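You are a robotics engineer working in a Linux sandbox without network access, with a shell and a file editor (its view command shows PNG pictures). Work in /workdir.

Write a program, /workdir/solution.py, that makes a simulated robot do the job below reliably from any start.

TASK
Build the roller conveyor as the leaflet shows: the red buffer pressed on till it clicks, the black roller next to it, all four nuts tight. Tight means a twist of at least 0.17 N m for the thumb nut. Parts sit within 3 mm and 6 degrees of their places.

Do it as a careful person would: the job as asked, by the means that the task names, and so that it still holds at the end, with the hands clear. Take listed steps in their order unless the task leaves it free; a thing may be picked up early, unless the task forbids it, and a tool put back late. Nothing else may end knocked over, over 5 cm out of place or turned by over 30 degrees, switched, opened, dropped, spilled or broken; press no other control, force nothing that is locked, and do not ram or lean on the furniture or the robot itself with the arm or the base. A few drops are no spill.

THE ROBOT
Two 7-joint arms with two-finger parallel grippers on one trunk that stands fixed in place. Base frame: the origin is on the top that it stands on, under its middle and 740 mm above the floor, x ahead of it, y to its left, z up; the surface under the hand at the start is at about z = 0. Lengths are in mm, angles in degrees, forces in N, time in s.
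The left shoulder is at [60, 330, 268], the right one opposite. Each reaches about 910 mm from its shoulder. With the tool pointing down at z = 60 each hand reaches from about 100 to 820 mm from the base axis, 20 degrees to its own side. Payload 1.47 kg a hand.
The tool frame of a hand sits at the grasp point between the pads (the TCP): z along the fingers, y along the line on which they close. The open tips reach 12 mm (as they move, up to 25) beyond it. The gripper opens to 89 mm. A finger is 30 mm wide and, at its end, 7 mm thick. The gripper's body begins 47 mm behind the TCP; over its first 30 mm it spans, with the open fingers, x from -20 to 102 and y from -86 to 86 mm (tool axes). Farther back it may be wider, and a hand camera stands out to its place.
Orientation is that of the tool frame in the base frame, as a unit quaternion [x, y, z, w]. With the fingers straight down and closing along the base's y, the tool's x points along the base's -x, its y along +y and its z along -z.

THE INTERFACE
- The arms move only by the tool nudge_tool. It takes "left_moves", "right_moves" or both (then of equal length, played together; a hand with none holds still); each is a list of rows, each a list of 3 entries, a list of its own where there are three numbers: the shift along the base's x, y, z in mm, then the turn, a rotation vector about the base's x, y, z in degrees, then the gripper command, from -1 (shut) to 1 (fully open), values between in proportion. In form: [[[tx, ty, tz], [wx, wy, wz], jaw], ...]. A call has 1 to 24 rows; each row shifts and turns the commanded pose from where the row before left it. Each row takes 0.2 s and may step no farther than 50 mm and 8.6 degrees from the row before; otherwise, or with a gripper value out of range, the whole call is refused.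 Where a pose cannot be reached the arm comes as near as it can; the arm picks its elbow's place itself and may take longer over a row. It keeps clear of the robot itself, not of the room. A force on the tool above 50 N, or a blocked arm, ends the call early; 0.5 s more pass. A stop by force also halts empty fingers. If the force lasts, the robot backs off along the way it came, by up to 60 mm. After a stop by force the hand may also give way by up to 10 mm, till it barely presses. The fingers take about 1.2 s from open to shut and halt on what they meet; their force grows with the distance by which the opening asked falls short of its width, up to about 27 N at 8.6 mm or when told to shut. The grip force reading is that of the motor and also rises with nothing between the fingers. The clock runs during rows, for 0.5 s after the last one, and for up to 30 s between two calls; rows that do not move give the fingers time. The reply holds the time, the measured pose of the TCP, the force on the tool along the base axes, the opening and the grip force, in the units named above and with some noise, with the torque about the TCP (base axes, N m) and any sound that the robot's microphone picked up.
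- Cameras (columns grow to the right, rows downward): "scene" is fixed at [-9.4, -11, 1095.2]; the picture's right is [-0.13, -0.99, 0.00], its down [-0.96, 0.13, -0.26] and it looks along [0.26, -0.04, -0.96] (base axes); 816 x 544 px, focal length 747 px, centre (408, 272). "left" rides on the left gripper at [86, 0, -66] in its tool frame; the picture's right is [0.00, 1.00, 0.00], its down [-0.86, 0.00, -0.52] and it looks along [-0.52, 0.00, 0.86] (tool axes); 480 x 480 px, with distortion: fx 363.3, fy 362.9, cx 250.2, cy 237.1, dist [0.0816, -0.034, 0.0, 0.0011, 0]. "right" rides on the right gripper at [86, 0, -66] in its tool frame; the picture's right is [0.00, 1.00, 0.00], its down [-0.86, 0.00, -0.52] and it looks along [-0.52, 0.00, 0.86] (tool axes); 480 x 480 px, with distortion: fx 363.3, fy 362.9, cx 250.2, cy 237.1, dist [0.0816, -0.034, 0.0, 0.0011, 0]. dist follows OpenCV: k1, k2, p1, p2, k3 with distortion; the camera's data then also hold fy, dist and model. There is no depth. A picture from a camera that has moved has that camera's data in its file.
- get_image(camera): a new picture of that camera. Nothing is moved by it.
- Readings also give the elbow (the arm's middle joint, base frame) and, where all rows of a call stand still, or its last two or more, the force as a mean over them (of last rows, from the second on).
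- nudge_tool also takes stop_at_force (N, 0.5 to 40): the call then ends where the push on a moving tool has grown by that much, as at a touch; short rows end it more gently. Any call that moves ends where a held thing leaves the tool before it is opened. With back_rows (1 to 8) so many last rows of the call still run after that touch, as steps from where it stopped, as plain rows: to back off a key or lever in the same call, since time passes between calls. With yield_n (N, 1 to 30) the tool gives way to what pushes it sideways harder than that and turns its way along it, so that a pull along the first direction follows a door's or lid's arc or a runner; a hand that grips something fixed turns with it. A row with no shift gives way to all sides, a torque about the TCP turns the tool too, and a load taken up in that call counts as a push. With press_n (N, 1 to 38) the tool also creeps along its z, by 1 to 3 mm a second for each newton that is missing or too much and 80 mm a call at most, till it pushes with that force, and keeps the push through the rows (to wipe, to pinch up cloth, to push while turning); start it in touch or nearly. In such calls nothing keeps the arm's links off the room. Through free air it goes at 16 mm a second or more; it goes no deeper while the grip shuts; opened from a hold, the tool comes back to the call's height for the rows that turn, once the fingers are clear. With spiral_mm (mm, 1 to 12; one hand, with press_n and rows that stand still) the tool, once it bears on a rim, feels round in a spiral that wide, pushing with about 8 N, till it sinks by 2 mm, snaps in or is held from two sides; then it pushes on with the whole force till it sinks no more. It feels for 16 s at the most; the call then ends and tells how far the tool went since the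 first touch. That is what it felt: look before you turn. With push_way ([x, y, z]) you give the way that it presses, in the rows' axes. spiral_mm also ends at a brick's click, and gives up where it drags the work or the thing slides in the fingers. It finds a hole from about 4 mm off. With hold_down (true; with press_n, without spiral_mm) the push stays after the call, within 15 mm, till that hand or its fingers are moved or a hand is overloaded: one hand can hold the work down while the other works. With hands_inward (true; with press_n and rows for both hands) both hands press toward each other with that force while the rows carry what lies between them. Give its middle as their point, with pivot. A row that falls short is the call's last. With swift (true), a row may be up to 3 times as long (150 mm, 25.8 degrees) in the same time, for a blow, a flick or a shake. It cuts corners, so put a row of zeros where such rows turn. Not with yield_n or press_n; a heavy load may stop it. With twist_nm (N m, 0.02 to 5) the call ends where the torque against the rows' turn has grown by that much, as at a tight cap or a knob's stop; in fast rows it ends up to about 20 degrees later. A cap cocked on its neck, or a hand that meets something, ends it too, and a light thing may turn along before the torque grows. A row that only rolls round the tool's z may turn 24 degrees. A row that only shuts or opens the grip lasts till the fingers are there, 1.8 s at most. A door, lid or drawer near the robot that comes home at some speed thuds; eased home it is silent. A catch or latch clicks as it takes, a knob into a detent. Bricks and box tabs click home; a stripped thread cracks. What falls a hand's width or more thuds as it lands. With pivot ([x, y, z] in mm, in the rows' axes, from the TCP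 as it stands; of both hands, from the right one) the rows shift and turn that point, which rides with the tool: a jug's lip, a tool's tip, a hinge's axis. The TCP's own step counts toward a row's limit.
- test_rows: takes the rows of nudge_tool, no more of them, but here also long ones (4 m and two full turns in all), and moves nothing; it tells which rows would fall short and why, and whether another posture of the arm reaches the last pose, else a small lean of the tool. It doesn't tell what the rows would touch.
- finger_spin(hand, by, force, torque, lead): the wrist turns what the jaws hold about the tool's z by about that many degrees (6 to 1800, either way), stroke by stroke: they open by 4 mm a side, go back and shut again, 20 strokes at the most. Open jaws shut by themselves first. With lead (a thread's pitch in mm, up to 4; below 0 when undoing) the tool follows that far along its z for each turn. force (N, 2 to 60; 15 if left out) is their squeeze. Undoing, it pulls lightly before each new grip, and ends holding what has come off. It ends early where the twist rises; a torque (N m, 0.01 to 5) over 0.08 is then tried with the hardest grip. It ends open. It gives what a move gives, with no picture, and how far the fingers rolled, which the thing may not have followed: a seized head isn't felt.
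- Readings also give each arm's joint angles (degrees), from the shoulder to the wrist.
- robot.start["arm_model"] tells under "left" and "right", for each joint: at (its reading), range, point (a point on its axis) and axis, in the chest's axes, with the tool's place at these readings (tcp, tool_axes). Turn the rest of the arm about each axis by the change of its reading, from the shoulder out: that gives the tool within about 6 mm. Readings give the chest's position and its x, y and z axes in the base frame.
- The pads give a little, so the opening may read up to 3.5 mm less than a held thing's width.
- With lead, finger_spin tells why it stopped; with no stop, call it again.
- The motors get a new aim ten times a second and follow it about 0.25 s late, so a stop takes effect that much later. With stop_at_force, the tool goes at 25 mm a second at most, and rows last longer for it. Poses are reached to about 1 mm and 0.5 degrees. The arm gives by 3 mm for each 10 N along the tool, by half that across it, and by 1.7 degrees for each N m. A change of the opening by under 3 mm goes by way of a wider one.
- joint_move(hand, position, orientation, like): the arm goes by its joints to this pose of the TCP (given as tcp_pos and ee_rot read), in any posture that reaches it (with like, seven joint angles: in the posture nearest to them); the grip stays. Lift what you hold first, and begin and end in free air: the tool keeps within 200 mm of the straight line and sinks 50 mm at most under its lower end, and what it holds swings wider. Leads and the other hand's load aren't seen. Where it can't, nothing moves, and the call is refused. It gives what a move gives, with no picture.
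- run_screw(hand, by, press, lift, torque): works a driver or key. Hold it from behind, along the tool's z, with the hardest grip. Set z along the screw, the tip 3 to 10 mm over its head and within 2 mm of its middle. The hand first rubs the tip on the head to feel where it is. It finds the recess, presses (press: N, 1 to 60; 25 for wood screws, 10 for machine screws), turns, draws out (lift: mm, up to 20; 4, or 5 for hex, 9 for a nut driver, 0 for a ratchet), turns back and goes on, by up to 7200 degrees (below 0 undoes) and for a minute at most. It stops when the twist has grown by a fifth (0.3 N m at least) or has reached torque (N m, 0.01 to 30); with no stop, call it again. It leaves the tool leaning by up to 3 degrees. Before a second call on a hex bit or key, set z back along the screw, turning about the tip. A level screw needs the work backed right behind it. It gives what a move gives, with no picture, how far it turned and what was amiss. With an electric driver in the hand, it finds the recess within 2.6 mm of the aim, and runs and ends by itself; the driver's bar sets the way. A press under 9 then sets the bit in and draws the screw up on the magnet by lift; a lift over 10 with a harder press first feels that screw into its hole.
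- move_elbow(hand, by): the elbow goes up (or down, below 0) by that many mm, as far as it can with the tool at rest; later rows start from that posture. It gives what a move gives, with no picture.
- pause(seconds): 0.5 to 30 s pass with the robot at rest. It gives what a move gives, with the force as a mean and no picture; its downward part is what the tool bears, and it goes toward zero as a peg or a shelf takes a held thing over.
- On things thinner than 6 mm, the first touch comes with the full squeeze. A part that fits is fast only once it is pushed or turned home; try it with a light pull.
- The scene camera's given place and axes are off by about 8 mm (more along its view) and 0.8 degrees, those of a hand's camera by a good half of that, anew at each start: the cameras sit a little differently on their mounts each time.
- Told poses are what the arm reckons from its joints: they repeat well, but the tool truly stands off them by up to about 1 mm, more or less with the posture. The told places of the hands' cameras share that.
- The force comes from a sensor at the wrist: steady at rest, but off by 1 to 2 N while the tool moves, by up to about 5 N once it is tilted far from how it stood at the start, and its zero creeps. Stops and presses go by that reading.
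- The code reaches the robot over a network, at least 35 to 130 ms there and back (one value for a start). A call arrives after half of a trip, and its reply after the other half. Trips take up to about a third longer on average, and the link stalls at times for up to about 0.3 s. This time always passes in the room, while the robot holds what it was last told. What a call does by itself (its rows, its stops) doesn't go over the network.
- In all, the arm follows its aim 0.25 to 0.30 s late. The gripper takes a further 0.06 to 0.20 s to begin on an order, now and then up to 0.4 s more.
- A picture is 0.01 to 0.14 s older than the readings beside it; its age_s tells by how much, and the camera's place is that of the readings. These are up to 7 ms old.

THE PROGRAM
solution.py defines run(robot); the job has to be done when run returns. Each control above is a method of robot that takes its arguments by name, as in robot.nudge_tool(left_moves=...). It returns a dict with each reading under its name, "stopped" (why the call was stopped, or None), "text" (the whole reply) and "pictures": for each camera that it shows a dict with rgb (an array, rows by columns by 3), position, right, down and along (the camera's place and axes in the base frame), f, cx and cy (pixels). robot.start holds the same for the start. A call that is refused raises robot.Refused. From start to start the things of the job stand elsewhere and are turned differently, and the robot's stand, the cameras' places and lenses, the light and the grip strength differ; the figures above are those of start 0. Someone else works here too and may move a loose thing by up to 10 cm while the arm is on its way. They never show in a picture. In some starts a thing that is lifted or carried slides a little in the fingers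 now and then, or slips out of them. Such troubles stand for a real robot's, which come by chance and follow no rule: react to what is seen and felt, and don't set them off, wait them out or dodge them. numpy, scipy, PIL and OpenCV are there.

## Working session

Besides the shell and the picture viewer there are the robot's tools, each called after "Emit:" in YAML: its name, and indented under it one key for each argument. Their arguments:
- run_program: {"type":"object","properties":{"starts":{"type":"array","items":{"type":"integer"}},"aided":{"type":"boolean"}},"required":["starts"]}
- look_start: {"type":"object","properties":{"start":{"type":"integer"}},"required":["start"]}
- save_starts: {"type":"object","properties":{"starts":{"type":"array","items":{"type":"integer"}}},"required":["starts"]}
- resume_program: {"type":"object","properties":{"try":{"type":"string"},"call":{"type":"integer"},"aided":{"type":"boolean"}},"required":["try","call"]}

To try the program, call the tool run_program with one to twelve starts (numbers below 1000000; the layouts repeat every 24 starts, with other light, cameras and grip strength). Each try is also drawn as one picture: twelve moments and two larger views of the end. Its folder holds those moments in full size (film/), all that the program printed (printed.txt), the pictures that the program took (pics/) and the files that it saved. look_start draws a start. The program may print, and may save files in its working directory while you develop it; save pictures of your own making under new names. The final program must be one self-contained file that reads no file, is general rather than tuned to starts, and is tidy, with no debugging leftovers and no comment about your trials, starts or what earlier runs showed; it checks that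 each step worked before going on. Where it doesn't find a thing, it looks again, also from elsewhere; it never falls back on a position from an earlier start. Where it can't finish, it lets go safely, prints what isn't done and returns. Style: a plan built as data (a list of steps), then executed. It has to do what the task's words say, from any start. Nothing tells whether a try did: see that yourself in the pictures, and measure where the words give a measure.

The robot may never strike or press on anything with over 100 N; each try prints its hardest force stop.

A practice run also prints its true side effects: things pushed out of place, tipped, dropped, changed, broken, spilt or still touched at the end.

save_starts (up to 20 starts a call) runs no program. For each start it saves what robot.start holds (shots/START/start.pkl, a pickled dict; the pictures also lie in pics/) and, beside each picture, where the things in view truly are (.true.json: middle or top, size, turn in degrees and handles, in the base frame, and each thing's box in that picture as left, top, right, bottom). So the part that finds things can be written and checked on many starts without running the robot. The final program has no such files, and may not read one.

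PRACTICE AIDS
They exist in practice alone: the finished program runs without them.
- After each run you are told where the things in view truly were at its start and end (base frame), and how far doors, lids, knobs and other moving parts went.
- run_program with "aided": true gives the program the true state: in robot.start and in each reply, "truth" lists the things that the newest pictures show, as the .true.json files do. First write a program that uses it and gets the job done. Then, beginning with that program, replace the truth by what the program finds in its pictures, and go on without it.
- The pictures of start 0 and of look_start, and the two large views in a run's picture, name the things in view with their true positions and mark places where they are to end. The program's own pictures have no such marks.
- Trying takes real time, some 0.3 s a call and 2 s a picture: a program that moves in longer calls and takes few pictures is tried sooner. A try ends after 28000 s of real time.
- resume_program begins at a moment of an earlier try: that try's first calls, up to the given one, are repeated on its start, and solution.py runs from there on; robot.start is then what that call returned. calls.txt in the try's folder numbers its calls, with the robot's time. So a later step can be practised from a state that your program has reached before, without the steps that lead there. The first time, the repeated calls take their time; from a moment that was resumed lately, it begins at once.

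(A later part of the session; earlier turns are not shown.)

View /workdir/view/ends_c.png

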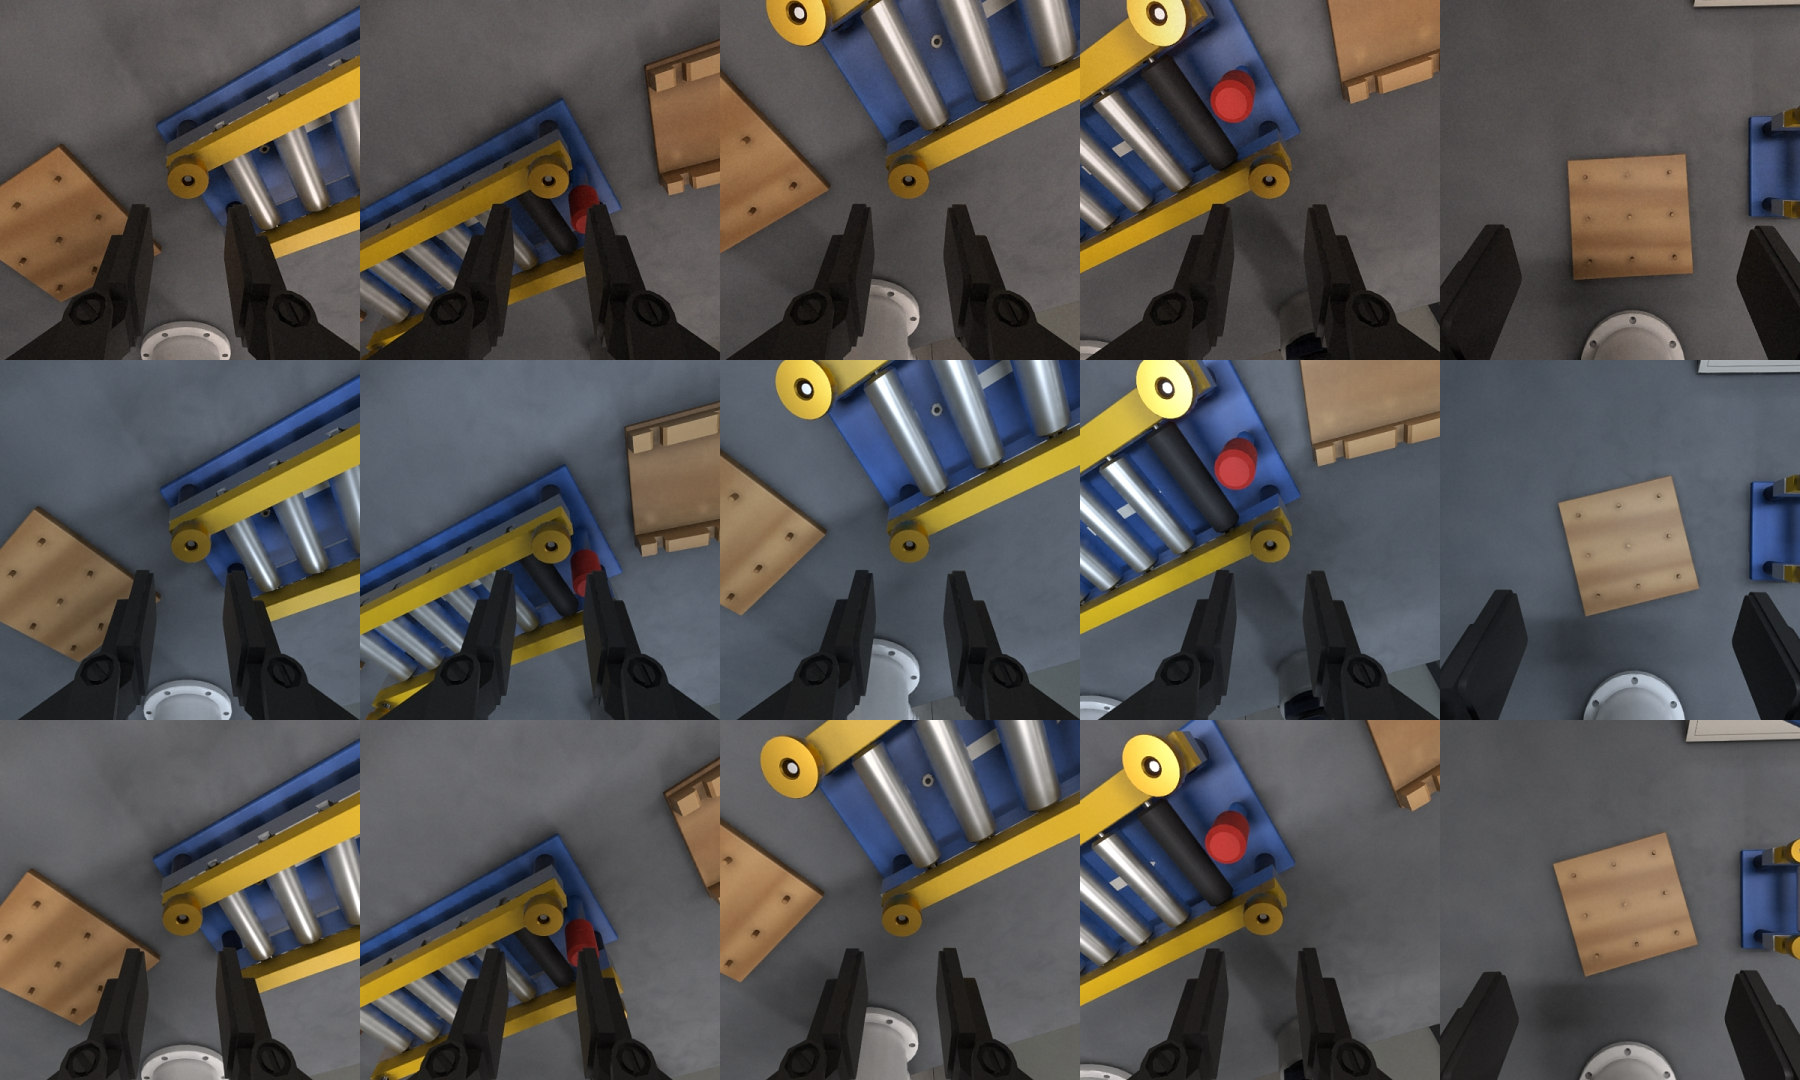

